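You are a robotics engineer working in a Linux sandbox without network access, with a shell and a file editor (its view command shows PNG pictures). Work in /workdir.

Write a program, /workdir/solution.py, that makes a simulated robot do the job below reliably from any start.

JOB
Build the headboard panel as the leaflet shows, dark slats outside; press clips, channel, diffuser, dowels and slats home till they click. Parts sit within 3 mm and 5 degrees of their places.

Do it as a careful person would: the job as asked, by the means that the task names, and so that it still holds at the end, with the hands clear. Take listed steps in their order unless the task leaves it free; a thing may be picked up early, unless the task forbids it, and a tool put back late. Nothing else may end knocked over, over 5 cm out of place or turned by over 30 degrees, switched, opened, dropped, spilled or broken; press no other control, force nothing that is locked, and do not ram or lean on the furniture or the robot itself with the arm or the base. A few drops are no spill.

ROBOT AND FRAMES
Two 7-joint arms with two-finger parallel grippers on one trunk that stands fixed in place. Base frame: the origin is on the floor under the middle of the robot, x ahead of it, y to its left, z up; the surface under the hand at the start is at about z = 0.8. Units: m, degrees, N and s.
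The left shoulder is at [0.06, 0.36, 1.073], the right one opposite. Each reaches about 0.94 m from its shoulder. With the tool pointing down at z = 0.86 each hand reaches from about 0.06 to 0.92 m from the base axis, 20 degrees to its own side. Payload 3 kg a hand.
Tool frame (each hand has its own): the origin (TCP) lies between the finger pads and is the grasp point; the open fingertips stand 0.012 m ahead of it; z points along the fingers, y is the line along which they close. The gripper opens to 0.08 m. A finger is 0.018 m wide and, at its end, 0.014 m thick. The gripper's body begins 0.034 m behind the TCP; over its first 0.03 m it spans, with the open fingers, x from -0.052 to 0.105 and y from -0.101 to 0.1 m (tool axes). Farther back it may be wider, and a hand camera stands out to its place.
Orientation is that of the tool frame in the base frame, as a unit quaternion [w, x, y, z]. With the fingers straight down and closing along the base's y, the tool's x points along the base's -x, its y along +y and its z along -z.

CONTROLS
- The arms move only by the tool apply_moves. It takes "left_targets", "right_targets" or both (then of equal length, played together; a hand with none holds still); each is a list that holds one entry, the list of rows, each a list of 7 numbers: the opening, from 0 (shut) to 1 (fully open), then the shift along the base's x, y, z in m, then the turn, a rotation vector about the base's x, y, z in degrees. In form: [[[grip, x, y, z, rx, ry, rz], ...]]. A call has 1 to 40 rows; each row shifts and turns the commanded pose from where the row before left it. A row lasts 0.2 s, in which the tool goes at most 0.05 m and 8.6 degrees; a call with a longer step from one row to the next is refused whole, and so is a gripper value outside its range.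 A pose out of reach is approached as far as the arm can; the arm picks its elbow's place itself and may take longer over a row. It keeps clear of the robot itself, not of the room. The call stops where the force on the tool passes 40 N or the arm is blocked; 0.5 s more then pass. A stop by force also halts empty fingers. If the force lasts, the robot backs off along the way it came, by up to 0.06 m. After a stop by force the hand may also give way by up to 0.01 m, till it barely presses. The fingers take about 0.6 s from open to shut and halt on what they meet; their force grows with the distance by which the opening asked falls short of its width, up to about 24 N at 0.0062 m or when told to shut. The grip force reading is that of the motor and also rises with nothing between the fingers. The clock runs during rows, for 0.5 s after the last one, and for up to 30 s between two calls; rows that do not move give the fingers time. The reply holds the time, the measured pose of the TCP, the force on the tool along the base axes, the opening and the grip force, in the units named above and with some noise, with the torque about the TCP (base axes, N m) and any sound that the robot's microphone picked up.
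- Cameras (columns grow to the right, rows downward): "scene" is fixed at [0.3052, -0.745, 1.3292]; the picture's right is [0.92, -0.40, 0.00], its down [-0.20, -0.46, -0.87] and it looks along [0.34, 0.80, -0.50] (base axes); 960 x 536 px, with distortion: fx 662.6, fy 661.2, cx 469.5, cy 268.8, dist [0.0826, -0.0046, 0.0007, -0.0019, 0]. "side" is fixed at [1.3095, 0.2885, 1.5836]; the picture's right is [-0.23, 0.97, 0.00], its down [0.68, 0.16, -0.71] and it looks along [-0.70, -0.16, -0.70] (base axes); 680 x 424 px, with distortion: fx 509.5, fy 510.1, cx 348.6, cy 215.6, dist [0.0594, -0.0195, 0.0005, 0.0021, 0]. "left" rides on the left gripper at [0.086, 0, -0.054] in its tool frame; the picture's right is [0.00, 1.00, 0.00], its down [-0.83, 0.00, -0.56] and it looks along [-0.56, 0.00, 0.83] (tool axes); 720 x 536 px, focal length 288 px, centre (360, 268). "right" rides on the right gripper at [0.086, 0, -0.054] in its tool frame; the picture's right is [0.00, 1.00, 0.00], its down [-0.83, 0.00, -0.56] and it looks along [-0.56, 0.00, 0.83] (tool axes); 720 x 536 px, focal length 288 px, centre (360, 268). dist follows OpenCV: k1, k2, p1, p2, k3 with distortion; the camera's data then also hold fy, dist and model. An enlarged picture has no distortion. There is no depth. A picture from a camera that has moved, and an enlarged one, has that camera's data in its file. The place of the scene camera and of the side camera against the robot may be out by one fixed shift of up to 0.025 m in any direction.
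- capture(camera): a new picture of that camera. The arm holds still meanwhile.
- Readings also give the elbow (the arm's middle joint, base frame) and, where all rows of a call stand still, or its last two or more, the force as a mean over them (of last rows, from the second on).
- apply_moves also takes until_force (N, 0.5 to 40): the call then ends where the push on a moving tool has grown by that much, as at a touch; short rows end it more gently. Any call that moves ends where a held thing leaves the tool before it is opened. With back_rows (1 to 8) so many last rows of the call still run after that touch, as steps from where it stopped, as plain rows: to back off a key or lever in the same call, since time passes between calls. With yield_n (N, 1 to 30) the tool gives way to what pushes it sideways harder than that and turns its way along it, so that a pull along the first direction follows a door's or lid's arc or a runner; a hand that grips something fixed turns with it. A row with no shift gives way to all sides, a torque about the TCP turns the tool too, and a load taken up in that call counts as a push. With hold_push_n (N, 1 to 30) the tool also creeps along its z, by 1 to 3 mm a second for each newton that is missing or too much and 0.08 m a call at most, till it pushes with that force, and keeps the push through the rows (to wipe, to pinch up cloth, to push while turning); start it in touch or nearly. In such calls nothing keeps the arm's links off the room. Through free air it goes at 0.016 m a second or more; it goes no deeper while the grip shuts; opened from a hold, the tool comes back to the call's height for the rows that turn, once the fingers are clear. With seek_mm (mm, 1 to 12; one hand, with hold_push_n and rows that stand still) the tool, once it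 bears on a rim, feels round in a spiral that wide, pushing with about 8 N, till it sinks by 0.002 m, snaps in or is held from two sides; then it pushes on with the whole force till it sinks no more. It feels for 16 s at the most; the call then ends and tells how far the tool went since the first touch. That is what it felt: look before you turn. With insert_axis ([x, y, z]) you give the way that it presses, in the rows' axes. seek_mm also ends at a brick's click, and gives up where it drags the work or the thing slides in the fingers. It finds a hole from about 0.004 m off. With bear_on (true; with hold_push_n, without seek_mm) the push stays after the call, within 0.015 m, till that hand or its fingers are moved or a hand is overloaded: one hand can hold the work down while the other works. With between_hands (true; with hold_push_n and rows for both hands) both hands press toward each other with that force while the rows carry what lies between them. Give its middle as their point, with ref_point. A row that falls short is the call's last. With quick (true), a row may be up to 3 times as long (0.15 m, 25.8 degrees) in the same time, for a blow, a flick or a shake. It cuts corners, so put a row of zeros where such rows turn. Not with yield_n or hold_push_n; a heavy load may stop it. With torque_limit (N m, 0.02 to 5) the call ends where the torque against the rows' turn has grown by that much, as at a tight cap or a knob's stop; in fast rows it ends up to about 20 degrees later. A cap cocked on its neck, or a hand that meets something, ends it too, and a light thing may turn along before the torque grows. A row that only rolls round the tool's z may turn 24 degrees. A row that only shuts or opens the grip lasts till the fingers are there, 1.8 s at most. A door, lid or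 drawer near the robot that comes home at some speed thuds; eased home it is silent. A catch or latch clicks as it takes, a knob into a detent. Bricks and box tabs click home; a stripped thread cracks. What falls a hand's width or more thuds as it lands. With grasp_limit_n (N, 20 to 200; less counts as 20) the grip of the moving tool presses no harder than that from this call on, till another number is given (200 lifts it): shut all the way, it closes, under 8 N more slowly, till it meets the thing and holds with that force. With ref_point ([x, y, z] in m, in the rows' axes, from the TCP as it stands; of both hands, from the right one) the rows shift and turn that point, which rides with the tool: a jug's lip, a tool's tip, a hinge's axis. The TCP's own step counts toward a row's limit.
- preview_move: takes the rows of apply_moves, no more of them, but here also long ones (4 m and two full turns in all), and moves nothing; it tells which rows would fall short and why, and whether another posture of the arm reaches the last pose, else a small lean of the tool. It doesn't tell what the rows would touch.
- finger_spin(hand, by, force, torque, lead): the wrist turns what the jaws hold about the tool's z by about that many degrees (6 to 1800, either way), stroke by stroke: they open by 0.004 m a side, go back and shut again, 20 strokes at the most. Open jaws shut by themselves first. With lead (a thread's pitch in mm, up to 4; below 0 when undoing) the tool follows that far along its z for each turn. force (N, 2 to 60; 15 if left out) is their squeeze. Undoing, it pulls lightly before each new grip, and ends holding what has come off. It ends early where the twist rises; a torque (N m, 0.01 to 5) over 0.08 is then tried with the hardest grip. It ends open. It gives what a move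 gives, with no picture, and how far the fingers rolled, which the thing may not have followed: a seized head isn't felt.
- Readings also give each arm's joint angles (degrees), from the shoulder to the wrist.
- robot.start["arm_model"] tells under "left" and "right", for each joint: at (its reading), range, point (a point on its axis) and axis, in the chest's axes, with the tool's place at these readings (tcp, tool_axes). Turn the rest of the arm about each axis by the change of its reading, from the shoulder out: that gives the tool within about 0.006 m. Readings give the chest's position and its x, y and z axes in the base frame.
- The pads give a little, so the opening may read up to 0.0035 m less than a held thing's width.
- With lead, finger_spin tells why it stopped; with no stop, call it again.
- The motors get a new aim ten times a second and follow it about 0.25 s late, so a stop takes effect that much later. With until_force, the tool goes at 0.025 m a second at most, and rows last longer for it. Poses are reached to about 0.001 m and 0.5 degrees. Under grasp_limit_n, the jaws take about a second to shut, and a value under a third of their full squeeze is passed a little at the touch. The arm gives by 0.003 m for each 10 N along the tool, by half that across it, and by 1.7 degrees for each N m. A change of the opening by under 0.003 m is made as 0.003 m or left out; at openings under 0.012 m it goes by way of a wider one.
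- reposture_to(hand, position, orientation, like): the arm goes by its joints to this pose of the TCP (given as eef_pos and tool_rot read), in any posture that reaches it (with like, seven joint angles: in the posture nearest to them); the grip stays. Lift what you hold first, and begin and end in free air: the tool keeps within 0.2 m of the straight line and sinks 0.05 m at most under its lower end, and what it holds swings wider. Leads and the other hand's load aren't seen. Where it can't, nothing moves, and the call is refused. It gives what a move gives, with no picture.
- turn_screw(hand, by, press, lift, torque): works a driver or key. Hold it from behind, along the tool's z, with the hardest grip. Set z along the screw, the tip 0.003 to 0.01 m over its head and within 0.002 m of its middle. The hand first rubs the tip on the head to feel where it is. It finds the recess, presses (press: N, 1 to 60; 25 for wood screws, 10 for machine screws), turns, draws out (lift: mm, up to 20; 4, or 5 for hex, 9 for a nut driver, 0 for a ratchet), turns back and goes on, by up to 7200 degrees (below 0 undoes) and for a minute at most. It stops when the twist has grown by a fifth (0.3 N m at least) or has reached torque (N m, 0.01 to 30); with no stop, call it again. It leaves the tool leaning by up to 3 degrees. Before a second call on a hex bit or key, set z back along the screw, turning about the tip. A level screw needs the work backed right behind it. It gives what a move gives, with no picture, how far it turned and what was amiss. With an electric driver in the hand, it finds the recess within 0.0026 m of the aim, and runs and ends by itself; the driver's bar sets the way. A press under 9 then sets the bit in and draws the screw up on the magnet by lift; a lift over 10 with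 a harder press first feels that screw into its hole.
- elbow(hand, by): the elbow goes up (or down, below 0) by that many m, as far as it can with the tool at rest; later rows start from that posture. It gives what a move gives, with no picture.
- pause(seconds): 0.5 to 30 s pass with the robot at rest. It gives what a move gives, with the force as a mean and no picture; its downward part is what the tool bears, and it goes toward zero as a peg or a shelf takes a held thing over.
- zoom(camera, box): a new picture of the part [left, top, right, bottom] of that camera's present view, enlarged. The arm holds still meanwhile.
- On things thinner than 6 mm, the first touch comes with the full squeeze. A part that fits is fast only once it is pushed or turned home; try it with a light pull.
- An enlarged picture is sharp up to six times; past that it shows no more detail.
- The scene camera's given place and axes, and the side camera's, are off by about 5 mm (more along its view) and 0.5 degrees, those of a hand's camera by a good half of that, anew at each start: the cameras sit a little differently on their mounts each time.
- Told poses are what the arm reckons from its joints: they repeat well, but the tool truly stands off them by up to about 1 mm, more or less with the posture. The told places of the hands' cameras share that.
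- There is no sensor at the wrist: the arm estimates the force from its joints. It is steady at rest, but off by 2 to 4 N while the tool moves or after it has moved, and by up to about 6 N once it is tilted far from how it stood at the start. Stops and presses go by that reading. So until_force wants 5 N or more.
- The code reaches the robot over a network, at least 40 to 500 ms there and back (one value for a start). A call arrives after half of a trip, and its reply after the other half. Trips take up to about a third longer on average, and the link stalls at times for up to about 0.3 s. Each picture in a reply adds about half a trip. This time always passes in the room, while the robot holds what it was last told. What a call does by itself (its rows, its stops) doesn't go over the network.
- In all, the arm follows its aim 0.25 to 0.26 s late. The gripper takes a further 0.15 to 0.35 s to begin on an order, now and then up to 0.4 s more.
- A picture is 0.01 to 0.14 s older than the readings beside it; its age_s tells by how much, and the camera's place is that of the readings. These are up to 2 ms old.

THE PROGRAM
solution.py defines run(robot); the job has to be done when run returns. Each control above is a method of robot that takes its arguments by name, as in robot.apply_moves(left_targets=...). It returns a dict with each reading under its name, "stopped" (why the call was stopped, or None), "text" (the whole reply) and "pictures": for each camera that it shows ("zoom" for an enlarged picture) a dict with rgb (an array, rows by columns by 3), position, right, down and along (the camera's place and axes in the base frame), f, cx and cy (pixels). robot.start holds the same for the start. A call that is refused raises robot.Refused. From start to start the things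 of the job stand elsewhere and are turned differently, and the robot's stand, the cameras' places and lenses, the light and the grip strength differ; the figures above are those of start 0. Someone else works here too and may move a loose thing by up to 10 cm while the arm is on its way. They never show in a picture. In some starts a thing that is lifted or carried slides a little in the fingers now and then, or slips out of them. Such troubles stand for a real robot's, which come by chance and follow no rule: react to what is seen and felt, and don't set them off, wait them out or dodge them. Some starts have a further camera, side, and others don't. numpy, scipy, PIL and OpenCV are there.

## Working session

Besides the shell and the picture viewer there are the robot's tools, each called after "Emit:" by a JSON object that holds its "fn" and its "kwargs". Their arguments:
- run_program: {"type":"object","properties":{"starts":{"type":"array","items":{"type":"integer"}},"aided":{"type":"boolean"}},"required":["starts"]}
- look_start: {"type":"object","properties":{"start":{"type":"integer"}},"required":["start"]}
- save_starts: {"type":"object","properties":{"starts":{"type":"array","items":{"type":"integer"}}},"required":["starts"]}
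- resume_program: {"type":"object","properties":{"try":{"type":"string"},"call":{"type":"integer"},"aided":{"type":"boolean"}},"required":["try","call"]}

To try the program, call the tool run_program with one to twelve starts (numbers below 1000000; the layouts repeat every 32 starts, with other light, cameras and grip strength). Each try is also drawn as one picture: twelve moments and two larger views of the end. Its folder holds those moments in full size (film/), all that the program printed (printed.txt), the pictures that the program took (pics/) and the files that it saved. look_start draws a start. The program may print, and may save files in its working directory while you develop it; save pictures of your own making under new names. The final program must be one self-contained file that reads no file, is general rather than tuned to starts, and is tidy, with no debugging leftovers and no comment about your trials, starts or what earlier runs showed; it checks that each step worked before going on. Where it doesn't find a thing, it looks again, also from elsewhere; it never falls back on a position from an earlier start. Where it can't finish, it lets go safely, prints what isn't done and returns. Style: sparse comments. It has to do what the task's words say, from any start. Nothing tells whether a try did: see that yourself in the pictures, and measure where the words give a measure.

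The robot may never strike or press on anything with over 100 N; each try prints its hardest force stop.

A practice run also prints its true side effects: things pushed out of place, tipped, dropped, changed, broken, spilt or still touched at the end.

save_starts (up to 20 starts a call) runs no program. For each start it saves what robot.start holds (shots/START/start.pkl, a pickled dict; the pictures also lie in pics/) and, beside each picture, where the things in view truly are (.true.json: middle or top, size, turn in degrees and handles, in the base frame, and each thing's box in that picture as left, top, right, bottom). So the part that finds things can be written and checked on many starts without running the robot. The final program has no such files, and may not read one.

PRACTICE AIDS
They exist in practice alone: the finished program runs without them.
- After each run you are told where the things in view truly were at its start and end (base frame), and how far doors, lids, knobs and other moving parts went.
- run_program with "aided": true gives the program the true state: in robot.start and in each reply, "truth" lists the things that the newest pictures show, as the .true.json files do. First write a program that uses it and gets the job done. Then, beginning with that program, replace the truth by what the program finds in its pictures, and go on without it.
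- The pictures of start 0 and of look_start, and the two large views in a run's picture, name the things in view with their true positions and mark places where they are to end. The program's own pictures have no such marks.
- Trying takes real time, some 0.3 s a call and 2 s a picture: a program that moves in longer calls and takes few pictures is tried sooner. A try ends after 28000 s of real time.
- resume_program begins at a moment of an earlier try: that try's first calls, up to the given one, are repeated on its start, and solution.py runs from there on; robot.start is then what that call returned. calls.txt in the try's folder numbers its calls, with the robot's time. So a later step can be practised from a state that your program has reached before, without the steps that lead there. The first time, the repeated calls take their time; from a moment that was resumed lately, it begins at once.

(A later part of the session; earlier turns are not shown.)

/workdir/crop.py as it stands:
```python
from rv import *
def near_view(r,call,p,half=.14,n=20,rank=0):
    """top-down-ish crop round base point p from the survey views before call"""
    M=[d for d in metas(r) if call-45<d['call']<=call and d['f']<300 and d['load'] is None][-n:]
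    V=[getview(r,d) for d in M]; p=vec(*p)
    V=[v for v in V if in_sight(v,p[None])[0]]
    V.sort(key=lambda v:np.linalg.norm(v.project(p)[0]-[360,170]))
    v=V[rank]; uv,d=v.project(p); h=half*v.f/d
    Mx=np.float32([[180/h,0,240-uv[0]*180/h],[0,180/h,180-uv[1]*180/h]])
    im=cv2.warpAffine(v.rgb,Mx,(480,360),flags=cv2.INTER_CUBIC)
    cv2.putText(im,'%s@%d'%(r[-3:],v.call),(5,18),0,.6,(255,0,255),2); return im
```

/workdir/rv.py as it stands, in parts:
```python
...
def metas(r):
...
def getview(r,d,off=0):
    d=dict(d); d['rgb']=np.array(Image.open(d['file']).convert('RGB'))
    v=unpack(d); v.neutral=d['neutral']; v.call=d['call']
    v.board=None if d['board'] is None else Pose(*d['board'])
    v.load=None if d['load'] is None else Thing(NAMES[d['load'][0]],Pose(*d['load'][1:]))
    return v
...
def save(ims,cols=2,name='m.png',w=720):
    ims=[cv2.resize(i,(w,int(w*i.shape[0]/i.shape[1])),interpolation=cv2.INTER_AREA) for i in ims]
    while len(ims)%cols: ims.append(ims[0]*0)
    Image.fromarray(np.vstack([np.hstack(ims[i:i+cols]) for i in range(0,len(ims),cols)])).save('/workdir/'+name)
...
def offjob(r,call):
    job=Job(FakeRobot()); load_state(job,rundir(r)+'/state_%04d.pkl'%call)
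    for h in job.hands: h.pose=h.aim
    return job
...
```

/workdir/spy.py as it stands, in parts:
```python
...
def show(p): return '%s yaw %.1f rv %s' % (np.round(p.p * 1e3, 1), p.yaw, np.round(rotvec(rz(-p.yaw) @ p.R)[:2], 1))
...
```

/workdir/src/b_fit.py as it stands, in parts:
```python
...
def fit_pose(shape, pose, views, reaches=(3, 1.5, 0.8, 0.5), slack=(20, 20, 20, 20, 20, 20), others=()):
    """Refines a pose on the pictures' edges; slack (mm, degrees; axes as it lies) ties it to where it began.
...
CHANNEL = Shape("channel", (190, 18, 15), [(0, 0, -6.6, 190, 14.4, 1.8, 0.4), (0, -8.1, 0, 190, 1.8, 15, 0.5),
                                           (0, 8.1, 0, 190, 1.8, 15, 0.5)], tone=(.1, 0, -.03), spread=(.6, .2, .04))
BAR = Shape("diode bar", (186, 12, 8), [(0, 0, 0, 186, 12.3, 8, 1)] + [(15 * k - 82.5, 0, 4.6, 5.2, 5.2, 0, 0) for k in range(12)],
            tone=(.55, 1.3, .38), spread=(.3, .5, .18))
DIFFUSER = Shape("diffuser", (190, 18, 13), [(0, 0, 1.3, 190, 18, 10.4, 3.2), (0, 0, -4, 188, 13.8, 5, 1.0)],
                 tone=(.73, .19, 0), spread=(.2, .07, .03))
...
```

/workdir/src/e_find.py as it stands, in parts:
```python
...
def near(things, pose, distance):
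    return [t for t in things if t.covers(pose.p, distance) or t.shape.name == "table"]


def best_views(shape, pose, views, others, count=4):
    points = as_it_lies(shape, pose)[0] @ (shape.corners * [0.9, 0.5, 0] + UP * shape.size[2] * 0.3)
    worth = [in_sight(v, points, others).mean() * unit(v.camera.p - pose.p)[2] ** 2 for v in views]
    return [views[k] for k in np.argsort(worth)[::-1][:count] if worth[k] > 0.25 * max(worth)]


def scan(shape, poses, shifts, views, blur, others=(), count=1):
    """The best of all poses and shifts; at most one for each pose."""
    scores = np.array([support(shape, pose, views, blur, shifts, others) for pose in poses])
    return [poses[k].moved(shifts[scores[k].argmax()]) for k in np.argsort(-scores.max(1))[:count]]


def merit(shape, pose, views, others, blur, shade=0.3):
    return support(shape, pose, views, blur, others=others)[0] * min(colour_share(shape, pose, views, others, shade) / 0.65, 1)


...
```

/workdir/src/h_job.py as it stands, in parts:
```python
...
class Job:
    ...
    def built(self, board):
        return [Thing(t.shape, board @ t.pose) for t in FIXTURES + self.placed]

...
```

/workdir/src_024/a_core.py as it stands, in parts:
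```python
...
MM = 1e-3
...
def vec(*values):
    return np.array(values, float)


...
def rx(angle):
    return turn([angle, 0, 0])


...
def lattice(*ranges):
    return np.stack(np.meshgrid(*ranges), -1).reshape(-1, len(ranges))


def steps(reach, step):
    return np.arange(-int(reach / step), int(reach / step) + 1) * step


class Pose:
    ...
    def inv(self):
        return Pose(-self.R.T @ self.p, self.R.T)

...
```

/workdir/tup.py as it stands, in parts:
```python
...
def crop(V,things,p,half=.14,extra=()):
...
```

```bash
cd /workdir; grep -v "^ *[0-9]* board\|   hover\|   touch" runs/027_start166/log.txt | cut -c1-190 | head -150
```

```text
  78 inspect left dowel [-119.8  427.4  -13.5] yaw 115.7 rv [-0.2  0.2] moved 0.9 worth 0.91 last 0.86
  78 slide left dowel [-119.8  427.4  -13.5] yaw 115.7 rv [-0.2  0.2] by [-10.4  22.8   0. ] at [-0.1 -0.1 17.4]
  81    slid [-11.   22.9  -2. ] [-0.7 -1.6  0.8]
  86 RESULT dowel asked [-10.3  22.8   0. ] got [ -8.7 -21.2   9.3] [0.41, 0.39, 0.4] [562.7 406.  823.2] yaw 158.2 rv [115.4  22.2]
  91 inspect right clip [ -92.  -279.3  -10.6] yaw 48.1 rv [0. 0.] moved 0.6 worth 0.92 last 0.92
  91 slide right clip [ -92.  -279.3  -10.6] yaw 48.1 rv [0. 0.] by [16.6 18.7  0. ] at [-0.   0.  20.3]
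  94    slid [6.  5.8 0.2] [ 0.3 -1.5  3.5]
  99 RESULT clip asked [16.7 18.6  0. ] got [3.9 4.4 0. ] [0.88, 0.88, 0.88] [ 601.1 -275.2  816.8] yaw 47.2 rv [-0.  0.]
 103 inspect right channel [  34.5 -183.8  -11. ] yaw 0.0 rv [0. 0.] moved 0.6 worth 0.89 last 0.95
 103 slide right channel [  34.5 -183.8  -11. ] yaw 0.0 rv [0. 0.] by [25.   0.1  0. ] at [-0.   0.  19.9]
 112    slid [25.5  1.  -0.6] [-2.7  1.8  4.9]
 117 RESULT channel asked [25.   0.1  0. ] got [16.2 -0.7 -0. ] [0.6, 0.78, 0.78] [ 740.2 -185.1  816.4] yaw -0.0 rv [0. 0.]
 121 inspect right rail [   0.4 -398.9   -7.5] yaw 0.1 rv [0. 0.] moved 1.0 worth 0.93 last 0.95
 124 picked right rail width 21.5 of 22.0 off [ 0.1  0.7 -1.1]
 128 held right rail [-59.8  -0.    7.6] -> [-60.2  -0.1   7.9] turn [ 0.  -0.   0.1] worth 0.89
 132 roll right 45 width 21.5 of 22.0 off [ 0.1 -0.1  0.2] F [-1.9  2.1  1.9]
 136 set down left rail [-0.  10.2  4. ] yaw 90.2 rv [90.  0.] tilt -0
 149 inspect right diode bar [  35.3 -235.8  -14.5] yaw 0.1 rv [-0.  0.] moved 0.9 worth 0.93 last 0.96
 154 picked right diode bar width 11.3 of 12.0 off [ 0.5 -0.3  0.4]
 158 held right diode bar [-59.5   0.   11.9] -> [-60.2   0.1  12. ] turn [-0.2  0.1 -0.1] worth 0.96
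 162 roll right -45 width 7.8 of 8.0 off [0.2 0.7 0.7] F [2.  1.2 2.5]
 167 held left diode bar [-59.8   0.    8.9] -> [-58.1  -0.1   8.7] turn [0.5 2.1 0. ] worth 0.93
 172 roll left -45 width 11.9 of 12.0 off [-0.3  0.6  0.5] F [0.9 0.5 3.1]
 176 set down right diode bar [  29.3 -239.1  -14.5] yaw 0.1 rv [180.   0.] tilt 0
 187 inspect right channel [  50.9 -184.6  -11. ] yaw 0.1 rv [0. 0.] moved 0.2 worth 0.80 last 0.55
 191 picked right channel width 17.1 of 18.0 off [-0.4  0.2  0. ]
 195 held right channel [-60.4  -0.    9. ] -> [-60.8  -0.1   9.2] turn [ 0.1 -0.   0.1] worth 0.92
 199 roll right 45 width 14.2 of 15.0 off [ 0.2 -1.   0.7] F [-1.5  2.2 -1. ]
 204 held left channel [-59.2   0.    6.4] -> [-59.5   0.    5.1] turn [-0.3 -0.2  0.1] worth 0.93
 209 roll left 45 width 17.4 of 18.0 off [-0.2  2.6  0.2] F [1.2 0.9 0.6]
 213 set down right channel [ -15.8 -179.2  -11. ] yaw 0.1 rv [180.   0.] tilt 0
 225 inspect right diffuser [  35.  -287.9  -12. ] yaw 0.2 rv [0. 0.] moved 0.6 worth 0.91 last 0.91
 228 picked right diffuser width 17.1 of 18.0 off [-0.2 -0.5  1. ]
 232 held right diffuser [-60.3   0.   11.7] -> [-60.9   0.3  12.1] turn [-0.1  0.4 -0.3] worth 0.90
 236 roll right -45 width 12.5 of 13.0 off [0.6 0.4 1.5] F [1.2 3.2 1.2]
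 241 held left diffuser [-59.1   0.    6.4] -> [-59.8  -0.3   6.1] turn [-0.   0.3  0.3] worth 0.85
 246 roll left -45 width 17.4 of 18.0 off [0.5 1.6 0.6] F [1.1 0.1 1.8]
 251 set down right diffuser [ -30.4 -389.2  -12. ] yaw 0.1 rv [180.   0.] tilt 0
 263 inspect left pale slat [ 34.5 255.2  -9. ] yaw -0.0 rv [-0.  0.] moved 0.2 worth 0.94 last 0.95
 266 picked left pale slat width 29.3 of 30.0 off [ 0.1 -0.5 -0.4]
 270 held left pale slat [-59.9   0.   10.1] -> [-60.1   0.   10.6] turn [ 0.1 -0.2  0. ] worth 0.90
 274 roll left -45 width 17.7 of 18.0 off [ 0.2 -0.5  1.8] F [0.9 1.  2.9]
 279 held right pale slat [-59.9   0.   12.4] -> [-60.8   0.2   9.6] turn [-0.2 -0.7 -0.2] worth 0.90
 284 roll right -45 width 29.6 of 30.0 off [-0.2  0.3  1.3] F [1.9 2.4 0.6]
 289 set down left pale slat [ 30. 255.  -9.] yaw -0.0 rv [180.   0.] tilt 0
 300 inspect left dark slat [ 34.4 190.1  -9. ] yaw -0.0 rv [-0.  0.] moved 0.2 worth 0.91 last 0.93
 303 picked left dark slat width 29.3 of 30.0 off [ 0.   0.4 -0.8]
 307 held left dark slat [-60.   -0.    9.6] -> [-60.8  -0.5  10.1] turn [-0.1 -0.1  0.5] worth 0.90
 311 roll left 45 width 17.7 of 18.0 off [-1.1 -0.4  0.8] F [0.1 0.5 0.4]
 315 set down right dark slat [ -30.7 -209.2   -3.5] yaw -179.9 rv [-90.   0.] tilt 0
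 349 survey [('rack', -115, 280, -13, 0.97), ('rail', 0, -343, -7, 0.88), ('rail', -1, 11, 11, 0.74), ('pale slat', 29, 254, -9, 0.94), ('pale slat', -6, 528, -18, 0.87), ('dark slat', 34, 3
 349 --- advance rail 2 cpu 57
 353 inspect right rail [-1.6 10.6 10.5] yaw 89.9 rv [0. 0.] moved 1.0 worth 0.67 last 0.61
 353 plan right rail direct score 11.5 margin 5.0 opening 32.0 [-1.6 10.6 18.9] yaw 89.9 rv [0. 0.]
 359 picked right rail width 21.5 of 22.0 off [0.5 0.4 0. ]
 363 held right rail [0.4 0.  8.4] -> [-40.9   0.6   5. ] turn [ 0.1 -3.1 -0.5] worth 0.65
 373    dither [-0.3 -0.4 17.5] F [-1.  -1.8  5.7] w 21.5 snaps 0 
 374    seek [-2.8 -0.4 15.8] F [-0.7 -3.4  9.3] w 21.7 snaps 0 
 378 held right rail [-40.9   0.6   5. ] -> [-41.3   0.1   4.4] turn [-0.2 -0.2  0.4] worth 0.63
 383    dither [ 0.7 -0.1 16.7] F [-2.   0.8  7.5] w 21.5 snaps 0 
 384    seek [-2.4 -0.2 15.7] F [-0.4 -2.4  8.7] w 21.7 snaps 0 
 388 held right rail [-41.3   0.1   4.4] -> [-41.4   0.    3.7] turn [-0.   0.5  0. ] worth 0.66
 398    dither [ 1.4  0.2 16. ] F [-0.8 -0.9  7.9] w 21.5 snaps 0 
 399    seek [-1.7  0.4 15.9] F [ 1.  -1.7  8.2] w 21.7 snaps 0 
 403 held right rail [-41.4   0.    3.7] -> [-41.    0.    3.7] turn [0.  0.2 0.1] worth 0.66
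 413    dither [ 0.4 -0.2 16.9] F [-0.3 -1.   7.1] w 21.5 snaps 0 
 414    seek [-3.1  0.2 16.8] F [ 0.3 -3.8  7.8] w 21.7 snaps 0 
 416 set down right rail [-15.5   0.6   9.8] yaw 90.3 rv [ 0. -0.] tilt 3
 422 --- advance rail 2 cpu 60
 427 inspect left rail [-15.2  -5.3  11. ] yaw 90.2 rv [-0. -0.] moved 6.1 worth 0.54 last 0.44
 427 TROUBLE the rail is not where it was
 460 survey [('rack', -115, 280, -13, 0.97), ('rail', 0, -343, -7, 0.89), ('rail', -16, -41, 11, 0.85), ('pale slat', 29, 254, -9, 0.94), ('pale slat', -6, 528, -18, 0.85), ('dark slat', 34,
 460 --- advance rail 2 cpu 117
 464 inspect left rail [-15.3 -41.   11. ] yaw 90.1 rv [90. -0.] moved 0.8 worth 0.84 last 0.94
 464 plan left rail move score 6.5 margin 5.0 opening 32.0 [-15.5  19.   17.4] yaw -89.9 rv [-0.  0.]
 468 picked left rail width 21.5 of 22.0 off [ 0.6 -0.4 -0.1]
 472 held left rail [-59.6  -0.    6.2] -> [-59.7   0.1   6.4] turn [ 0.  -0.3 -0.1] worth 0.90
 476 roll left -45 width 21.7 of 22.0 off [-0.5 -0.8  0.1] F [1.2 0.5 3.5]
 480 set down right rail [-0.5  0.7  9.8] yaw 90.3 rv [0. 0.] tilt 0
 486 --- advance rail 2 cpu 119
 491 inspect right rail [-0.3  1.5  9.8] yaw 90.5 rv [ 0. -0.] moved 0.8 worth 0.93 last 0.93
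 491 plan right rail direct score 16.5 margin 5.0 opening 32.0 [-0.3  1.5 18.2] yaw 90.5 rv [ 0. -0.]
 495 picked right rail width 21.5 of 22.0 off [-0.3  0.1 -0.2]
 499 held right rail [ 0.1 -0.   8.2] -> [0.3 0.  7.7] turn [-0.1  0.1  0.2] worth 0.89
 509    push 8 [ 0.4 -0.3  0.1] F [0.7 0.4 6.9] w 21.5 snaps 0 
 515 placed rail gaps [ 0.5  0.   0.1  0.3  0.  -0.3] worth 0.85 felt True
 515 --- advance rail 1 cpu 121
 520 inspect right rail [  -0.  -343.5   -7.6] yaw 0.1 rv [0. 0.] moved 0.6 worth 0.94 last 0.90
 520 plan right rail direct score 10.0 margin 5.0 opening 32.0 [ -15.  -343.6    0.8] yaw 0.1 rv [  0. -15.]
 526 picked right rail width 21.5 of 22.0 off [ 0.3 -0.6 -0.4]
 530 held right rail [-12.1   0.   11.6] -> [-11.9   0.   11.9] turn [-0.2  0.1  0.1] worth 0.83
 539    push 8 [ 0.2 -0.2 -0.4] F [-1.4  1.   7.5] w 21.5 snaps 0 
 546 placed rail gaps [-0.1 -0.4  0.2 -0.4 -0.4  0.1] worth 0.91 felt True
 546 --- advance clip 2 cpu 122
 552 inspect right clip [ -88.1 -274.8  -10.3] yaw 47.3 rv [0. 0.] moved 0.3 worth 0.92 last 0.91
 552 plan right clip direct score 11.8 margin 5.0 opening 32.6 [ -88.1 -274.8   -1.9] yaw 47.3 rv [-0.  0.]
 556 picked right clip width 22.0 of 22.6 off [-0.1  0.3 -0.4]
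 561 held right clip [ 0.2 -0.   8. ] -> [0.5 0.  8.1] turn [0.  0.1 0. ] worth 0.91
 571    push 14 [-0.2  0.5  1.6] F [-3.1 -3.6 12.8] w 22.0 snaps 0 
 572    push 20 [-0.2  0.5  1.5] F [-4.3 -3.  18.8] w 22.0 snaps 0 
 573    push 26 [-0.2 -0.1  0.3] F [-7.8 -4.7 25.9] w 22.0 snaps 1 
 579 placed clip gaps [-0.1 -0.2 -0.3 -0.1 -0.1 -0.1] worth 0.75 felt True
 579 --- advance clip 1 cpu 126
 584 inspect right clip [-162.5 -173.   -16.6] yaw 10.3 rv [ -0.8 -36.3] moved 1.6 worth 0.94 last 0.94
 584 plan right clip move score 5.4 margin 3.3 opening 31.1 [-164.8 -172.6   -8.5] yaw 10.0 rv [ -0.7 -15. ]
 588 picked right clip width 22.0 of 22.6 off [0.3 0.2 0. ]
 590 set down right clip [-119.9 -238.2  -10.8] yaw -180.0 rv [0. 0.] tilt 21
 596 --- advance clip 1 cpu 130
 601 inspect right clip [-118.6 -239.6  -10.9] yaw 179.8 rv [-0.  0.] moved 1.9 worth 0.92 last 0.92
 601 plan right clip direct score 17.0 margin 5.0 opening 32.6 [-118.6 -239.6   -2.5] yaw -0.2 rv [ 0. -0.]
 604 TROUBLE something is in the way of the fingers at the clip
 637 survey [('rack', -115, 280, -13, 0.97), ('pale slat', 29, 254, -9, 0.94), ('pale slat', -6, 528, -18, 0.87), ('dark slat', 34, 320, -9, 0.89), ('diffuser', -32, -391, -11, 0.86), ('dowe
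 637 --- advance clip 1 cpu 168
 641 inspect right clip [-118.7 -239.7  -10.9] yaw -0.3 rv [-0. -0.] moved 0.9 worth 0.93 last 0.93
 641 plan right clip direct score 11.1 margin 5.0 opening 32.6 [-118.7 -239.7   -2.5] yaw 179.7 rv [-0.  0.]
 644 TROUBLE something is in the way of the fingers at the clip
 677 survey [('rack', -116, 280, -13, 0.96), ('pale slat', 29, 254, -9, 0.94), ('pale slat', -6, 528, -18, 0.87), ('dark slat', 34, 320, -9, 0.89), ('diffuser', -32, -389, -12, 0.89), ('dowe
 677 --- advance clip 1 cpu 204
 681 inspect right clip [-118.5 -239.3  -10.9] yaw -0.4 rv [0. 0.] moved 0.9 worth 0.94 last 0.93
 681 plan right clip direct score 9.0 margin 5.0 opening 32.6 [-118.5 -239.3   -2.5] yaw -0.4 rv [-0.  0.]
 684 TROUBLE something is in the way of the fingers at the clip
 730 survey [('rack', -116, 280, -13, 0.96), ('pale slat', 29, 254, -9, 0.92), ('pale slat', -6, 529, -18, 0.89), ('dark slat', 34, 320, -9, 0.95), ('diffuser', -32, -389, -11, 0.87), ('dowe
 730 --- advance clip 1 cpu 246
 734 inspect left clip [-117.9 -240.4  -10.5] yaw -0.4 rv [0. 0.] moved 1.7 worth 0.91 last 0.92
 734 plan left clip direct score 8.7 margin 5.0 opening 32.6 [-117.9 -240.4   -2.1] yaw -0.4 rv [0. 0.]
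 737 TROUBLE something is in the way of the fingers at the clip
 770 survey [('rack', -115, 280, -13, 0.97), ('pale slat', 29, 255, -9, 0.94), ('pale slat', -6, 528, -18, 0.87), ('dark slat', 34, 320, -9, 0.89), ('dark slat', -193, -473, -5, 0.66), ('dif
 770 --- advance clip 1 cpu 279
 774 inspect right clip [-118.8 -239.6  -10.8] yaw -0.6 rv [-0. -0.] moved 0.8 worth 0.94 last 0.94
 774 plan right clip direct score 8.1 margin 5.0 opening 32.6 [-118.8 -239.6   -2.4] yaw 179.4 rv [0. 0.]
 777 TROUBLE something is in the way of the fingers at the clip
 823 survey [('rack', -115, 280, -13, 0.96), ('pale slat', 29, 254, -9, 0.92), ('pale slat', -6, 528, -18, 0.89), ('dark slat', 34, 320, -9, 0.95), ('diffuser', -32, -389, -11, 0.85), ('dowe
 823 --- advance clip 1 cpu 317
 827 inspect left clip [-118.2 -240.   -10.5] yaw -0.3 rv [ 0. -0.] moved 1.2 worth 0.92 last 0.93
 827 plan left clip direct score 7.9 margin 5.0 opening 32.6 [-118.2 -240.    -2.1] yaw 179.7 rv [0. 0.]
 830 TROUBLE something is in the way of the fingers at the clip
 863 survey [('rack', -115, 280, -13, 0.96), ('pale slat', 29, 255, -9, 0.94), ('pale slat', -6, 529, -18, 0.87), ('dark slat', 35, 320, -9, 0.89), ('dark slat', -194, -478, -13, 0.68), ('di
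 863 --- advance clip 1 cpu 350
 867 inspect right clip [-118.6 -239.5  -10.8] yaw -0.4 rv [0. 0.] moved 1.0 worth 0.93 last 0.92
 867 plan right clip direct score 6.0 margin 5.0 opening 32.6 [-118.6 -239.5   -2.4] yaw -0.4 rv [-0.  0.]
 870 TROUBLE something is in the way of the fingers at the clip
 916 survey [('rack', -115, 280, -13, 0.96), ('pale slat', 29, 254, -9, 0.92), ('pale slat', -6, 529, -18, 0.89), ('dark slat', 34, 320, -9, 0.95), ('diffuser', -32, -391, -12, 0.83), ('dowe
 916 --- advance clip 1 cpu 391
 920 inspect left clip [-117.8 -240.3  -10.5] yaw -0.6 rv [ 0. -0.] moved 1.7 worth 0.92 last 0.92
 920 plan left clip direct score 5.8 margin 5.0 opening 32.6 [-117.8 -240.3   -2.1] yaw -0.6 rv [ 0. -0.]
 923 TROUBLE something is in the way of the fingers at the clip
 956 survey [('rack', -115, 280, -13, 0.96), ('pale slat', 29, 254, -9, 0.93), ('pale slat', -6, 528, -18, 0.86), ('dark slat', 34, 320, -9, 0.89), ('diffuser', -31, -392, -11, 0.86), ('dowe
 956 --- advance clip 1 cpu 426
 960 inspect right clip [-118.6 -239.7  -10.9] yaw -0.5 rv [-0. -0.] moved 0.9 worth 0.93 last 0.94
 960 plan right clip direct score 5.1 margin 5.0 opening 32.6 [-118.6 -239.7   -2.5] yaw 179.5 rv [-0.  0.]
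```

```bash
cd /workdir && awk '$1>=79 && $1<=113' runs/027_start166/trace.txt | cut -c1-330; grep -n "stopped\|force" runs/027_start166/trace.txt | grep -v until_force | cut -c1-400 | head -5; grep "^ 349 survey" runs/027_start166/log.txt
```

```text
79 t154 cpu1 drag/slide/go/play l [570.8 426.7 885.4] F [-0.4  1.7 -0.7] w0.0 [-31.0, 13.0, 23.0, 134.0, -9.0, 34.0, -66.0]  
80 t158 cpu1 slide/creep/feel/play l [571.4 427.1 834.1] F [-1.4  0.1  1.6] w0.0 [-29.0, 20.0, 20.0, 134.0, -15.0, 28.0, -62.0] {'until_force': 7} 
81 t162 cpu1 guard/drag/slide/play l [560.4 450.1 829.3] F [-0.7 -1.6  0.8] w0.0 [-31.0, 20.0, 19.0, 135.0, -15.0, 27.0, -64.0]  
82 t164 cpu1 drag/slide/go/play l [560.2 450.1 885.5] F [-0.9  1.7 -0.3] w0.0 [-33.0, 12.0, 22.0, 136.0, -8.0, 34.0, -69.0]  
83 t167 cpu1 guard/drag/go/play l [550.5 467.  924.4] F [-0.1 -0.5 -1.4] w71.9 [-28.0, 5.0, 16.0, 136.0, -2.0, 38.0, -11.0]  
85 t169 cpu1 guard/drag/go/play l [550.8 387.2 924.2] F [-1.6  1.5 -0.4] w71.9 [-23.0, 4.0, 20.0, 139.0, -2.0, 38.0, -2.0]  
87 t173 cpu2 inspect/park/go/play l [ 448.6  480.1 1060.8] F [ 2.3  0.3 -0.7] w71.9 [-29.0, -24.0, 12.0, 145.0, 5.0, 59.0, -22.0]  
88 t176 cpu2 drag/inspect/go/play r [ 584.2 -226.5  919.7] F [-0.1 -0.9  0.8] w80.0 [-1.0, 12.0, 15.0, 129.0, -5.0, 40.0, -31.0]  
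90 t178 cpu2 drag/inspect/go/play r [ 596.8 -279.3  884.7] F [ 0.3 -0.1  1. ] w80.0 [-4.0, 16.0, 13.0, 129.0, -6.0, 36.0, -36.0]  
92 t185 cpu5 drag/slide/go/play r [ 596.8 -279.4  884.7] F [ 0.  -0.2  1.1] w0.0 [-4.0, 16.0, 13.0, 129.0, -6.0, 36.0, -36.0]  
93 t189 cpu5 slide/creep/feel/play r [ 597.5 -279.4  838.4] F [ 0.7 -0.1  3.1] w0.0 [-3.0, 22.0, 11.0, 129.0, -8.0, 30.0, -34.0] {'until_force': 7} 
94 t191 cpu5 guard/drag/slide/play r [ 603.2 -273.8  837.2] F [ 0.3 -1.5  3.5] w0.0 [-3.0, 23.0, 11.0, 127.0, -8.0, 31.0, -33.0]  ['stopped in row 10 (right hand): the force on the tool passed its limit at 40 N (the readings are from after the stop); the commanded pose is now the measured one']
95 t193 cpu5 drag/slide/go/play r [ 603.  -273.4  884.9] F [0.  0.  1.3] w0.0 [-4.0, 17.0, 13.0, 127.0, -6.0, 37.0, -35.0]  
96 t196 cpu5 guard/drag/go/play r [ 576.9 -240.   926.3] F [ 0.7 -0.2  1.6] w71.6 [4.0, 9.0, 9.0, 130.0, -2.0, 41.0, 14.0]  
98 t198 cpu5 guard/drag/go/play r [ 577.4 -319.4  925.8] F [-0.9 -0.6  1.8] w71.6 [-1.0, 7.0, 6.0, 133.0, -1.0, 40.0, 5.0]  
100 t210 cpu14 drag/inspect/go/play r [ 753.1 -228.7  974.7] F [-0.2 -1.   0.4] w71.6 [6.0, 33.0, 7.0, 86.0, -4.0, 61.0, 13.0]  
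102 t213 cpu14 drag/inspect/go/play r [ 723.7 -183.7  884.7] F [-0.5 -0.9  0.5] w71.6 [9.0, 36.0, 7.0, 94.0, -5.0, 50.0, 18.0]  
104 t216 cpu15 drag/slide/go/play r [ 723.7 -183.7  884.8] F [-0.4 -1.   0.7] w0.0 [9.0, 36.0, 7.0, 94.0, -5.0, 50.0, 18.0]  
105 t220 cpu15 slide/creep/feel/play r [ 724.1 -184.   838.3] F [ 0.3 -0.5  2.5] w0.0 [10.0, 41.0, 6.0, 94.0, -6.0, 45.0, 18.0] {'until_force': 7} 
106 t221 cpu15 drag/slide/settle/play r [ 724.1 -184.   838.5] F [ 0.4 -0.6  2.4] w0.0 [9.5, 41.0, 6.2, 94.1, -5.8, 45.2, 18.3] {'until_force': 9} 
107 t222 cpu15 drag/slide/settle/play r [ 723.8 -184.9  838.5] F [ 0.4 -0.7  2.1] w0.0 [9.4, 40.9, 6.2, 94.3, -5.8, 45.1, 18.2] {'until_force': 9} 
108 t223 cpu15 drag/slide/settle/play r [ 723.8 -184.8  838.5] F [ 0.4 -0.8  2.2] w0.0 [9.4, 40.9, 6.2, 94.3, -5.8, 45.1, 18.2] {'until_force': 9} 
109 t224 cpu15 drag/slide/settle/play r [ 724.3 -183.8  837.1] F [ 0.  -0.3  2.4] w0.0 [9.5, 41.1, 6.2, 94.1, -5.8, 45.1, 18.3] {'until_force': 9} 
110 t225 cpu15 drag/slide/settle/play r [ 724.2 -183.7  838.6] F [ 0.3 -0.4  1.7] w0.0 [9.5, 41.0, 6.2, 94.1, -5.8, 45.2, 18.3] {'until_force': 9} 
111 t226 cpu15 drag/slide/settle/play r [ 724.  -184.9  838.6] F [0.7 0.  1.6] w0.0 [9.4, 40.9, 6.2, 94.2, -5.8, 45.1, 18.2] {'until_force': 9} 
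112 t230 cpu15 guard/drag/slide/play r [ 749.5 -183.4  835.7] F [-2.7  1.8  4.9] w0.0 [10.0, 45.0, 6.0, 87.0, -6.0, 48.0, 18.0]  
113 t232 cpu15 drag/slide/go/play r [ 749.  -184.2  885.1] F [-0.1 -1.  -0.3] w0.0 [9.0, 41.0, 6.0, 87.0, -5.0, 53.0, 17.0]  
14:94 t191 cpu5 guard/drag/slide/play r [ 603.2 -273.8  837.2] F [ 0.3 -1.5  3.5] w0.0 [-3.0, 23.0, 11.0, 127.0, -8.0, 31.0, -33.0]  ['stopped in row 10 (right hand): the force on the tool passed its limit at 40 N (the readings are from after the stop); the commanded pose is now the measured one']
 349 survey [('rack', -115, 280, -13, 0.97), ('rail', 0, -343, -7, 0.88), ('rail', -1, 11, 11, 0.74), ('pale slat', 29, 254, -9, 0.94), ('pale slat', -6, 528, -18, 0.87), ('dark slat', 34, 320, -9, 0.89), ('dark slat', -193, -432, 5, 0.7), ('diffuser', -31, -393, -11, 0.83), ('dowel', 103, 403, -13, 0.85), ('dowel', -165, 333, -22, 0.83), ('dowel', -147, 76, -13, 0.82), ('dowel', -81, 219, -13, 0.82), ('dowel', -78, 462, -22, 0.82), ('dowel', -151, 443, -22, 0.81), ('dowel', -143, 122, -13, 0.78), ('dowel', -87, 351, -13, 0.72), ('channel', -17, -179, -11, 0.75), ('clip', -88, -275, -10, 0.78), ('clip', -163, -173, -15, 0.76)]
```

```bash
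cd /workdir && cat > t.py <<'EOF'
from tup import *
r='027_start166'; job=offjob(r,349)
M=[d for d in metas(r) if d['call']<=349 and d['f']<300 and d['load'] is None][-12:]
V=[getview(r,d) for d in M]
for v in V: v.neutral=[h for h in job.hands if h.name==v.d['hand']][0].neutral
ims=[]
for sh,p in ((DIFFUSER,(-30.4,-391,-11.5)),(CHANNEL,(-16,-179.5,-10.5)),(BAR,(25,-239.5,-14))):
    p=job.board@(vec(*p)*MM); others=near(job.built(job.board),Pose(p),.13)
    vs=best_views(sh,Pose(p),V,others)
    for roll in (0,90,180,270):
        t=scan(sh,[Pose(p,rx(roll))],MM*lattice(steps(6,1),steps(4,1),steps(3,1)),vs,MM,others)[0]
        f=fit_pose(sh,t,vs,(2,1,.6),(3,3,3,1,1,1),others)[0]
        print(sh.name,roll,show(job.board.inv()@f),'%.2f %.2f'%(merit(sh,f,vs,others,MM),merit(sh,f,vs,others,.5*MM)))
    ims.append(crop(V,[],p+[-.06,0,0],.05))
save(ims,3,'m.png',480)
EOF
python3 t.py
```

```text
diffuser 0 [ -31.1 -390.2  -14.1] yaw 0.2 rv [ 0.4 -0.4] 0.90 0.90
diffuser 90 [ -32.4 -389.2  -11.7] yaw -0.2 rv [91.8  0. ] 0.83 0.83
diffuser 180 [ -32.4 -389.9  -11.4] yaw -0.0 rv [-179.   -0.] 0.89 0.89
diffuser 270 [ -31.5 -389.5  -10.1] yaw -0.1 rv [-87.1   1. ] 0.85 0.85
channel 0 [ -16.7 -178.7   -9.9] yaw -0.0 rv [0.8 0.1] 0.75 0.75
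channel 90 [ -16.8 -178.5  -10.9] yaw -0.5 rv [87.9  0.1] 0.83 0.83
channel 180 [ -16.7 -179.7  -10.6] yaw -0.3 rv [176.8   0. ] 0.82 0.82
channel 270 [ -16.5 -180.6  -12.8] yaw -0.5 rv [-91.5   0.1] 0.86 0.86
diode bar 0 [  23.7 -238.4  -16.2] yaw 0.1 rv [-0.8 -1.3] 0.52 0.52
diode bar 90 [  22.5 -239.8  -12.2] yaw -0.2 rv [87.   0.1] 0.71 0.71
diode bar 180 [  24.7 -238.3  -14. ] yaw -0.2 rv [177.9   0. ] 0.88 0.88
diode bar 270 [  22.6 -237.2  -13.6] yaw -0.1 rv [-92.8  -0. ] 0.78 0.78
```

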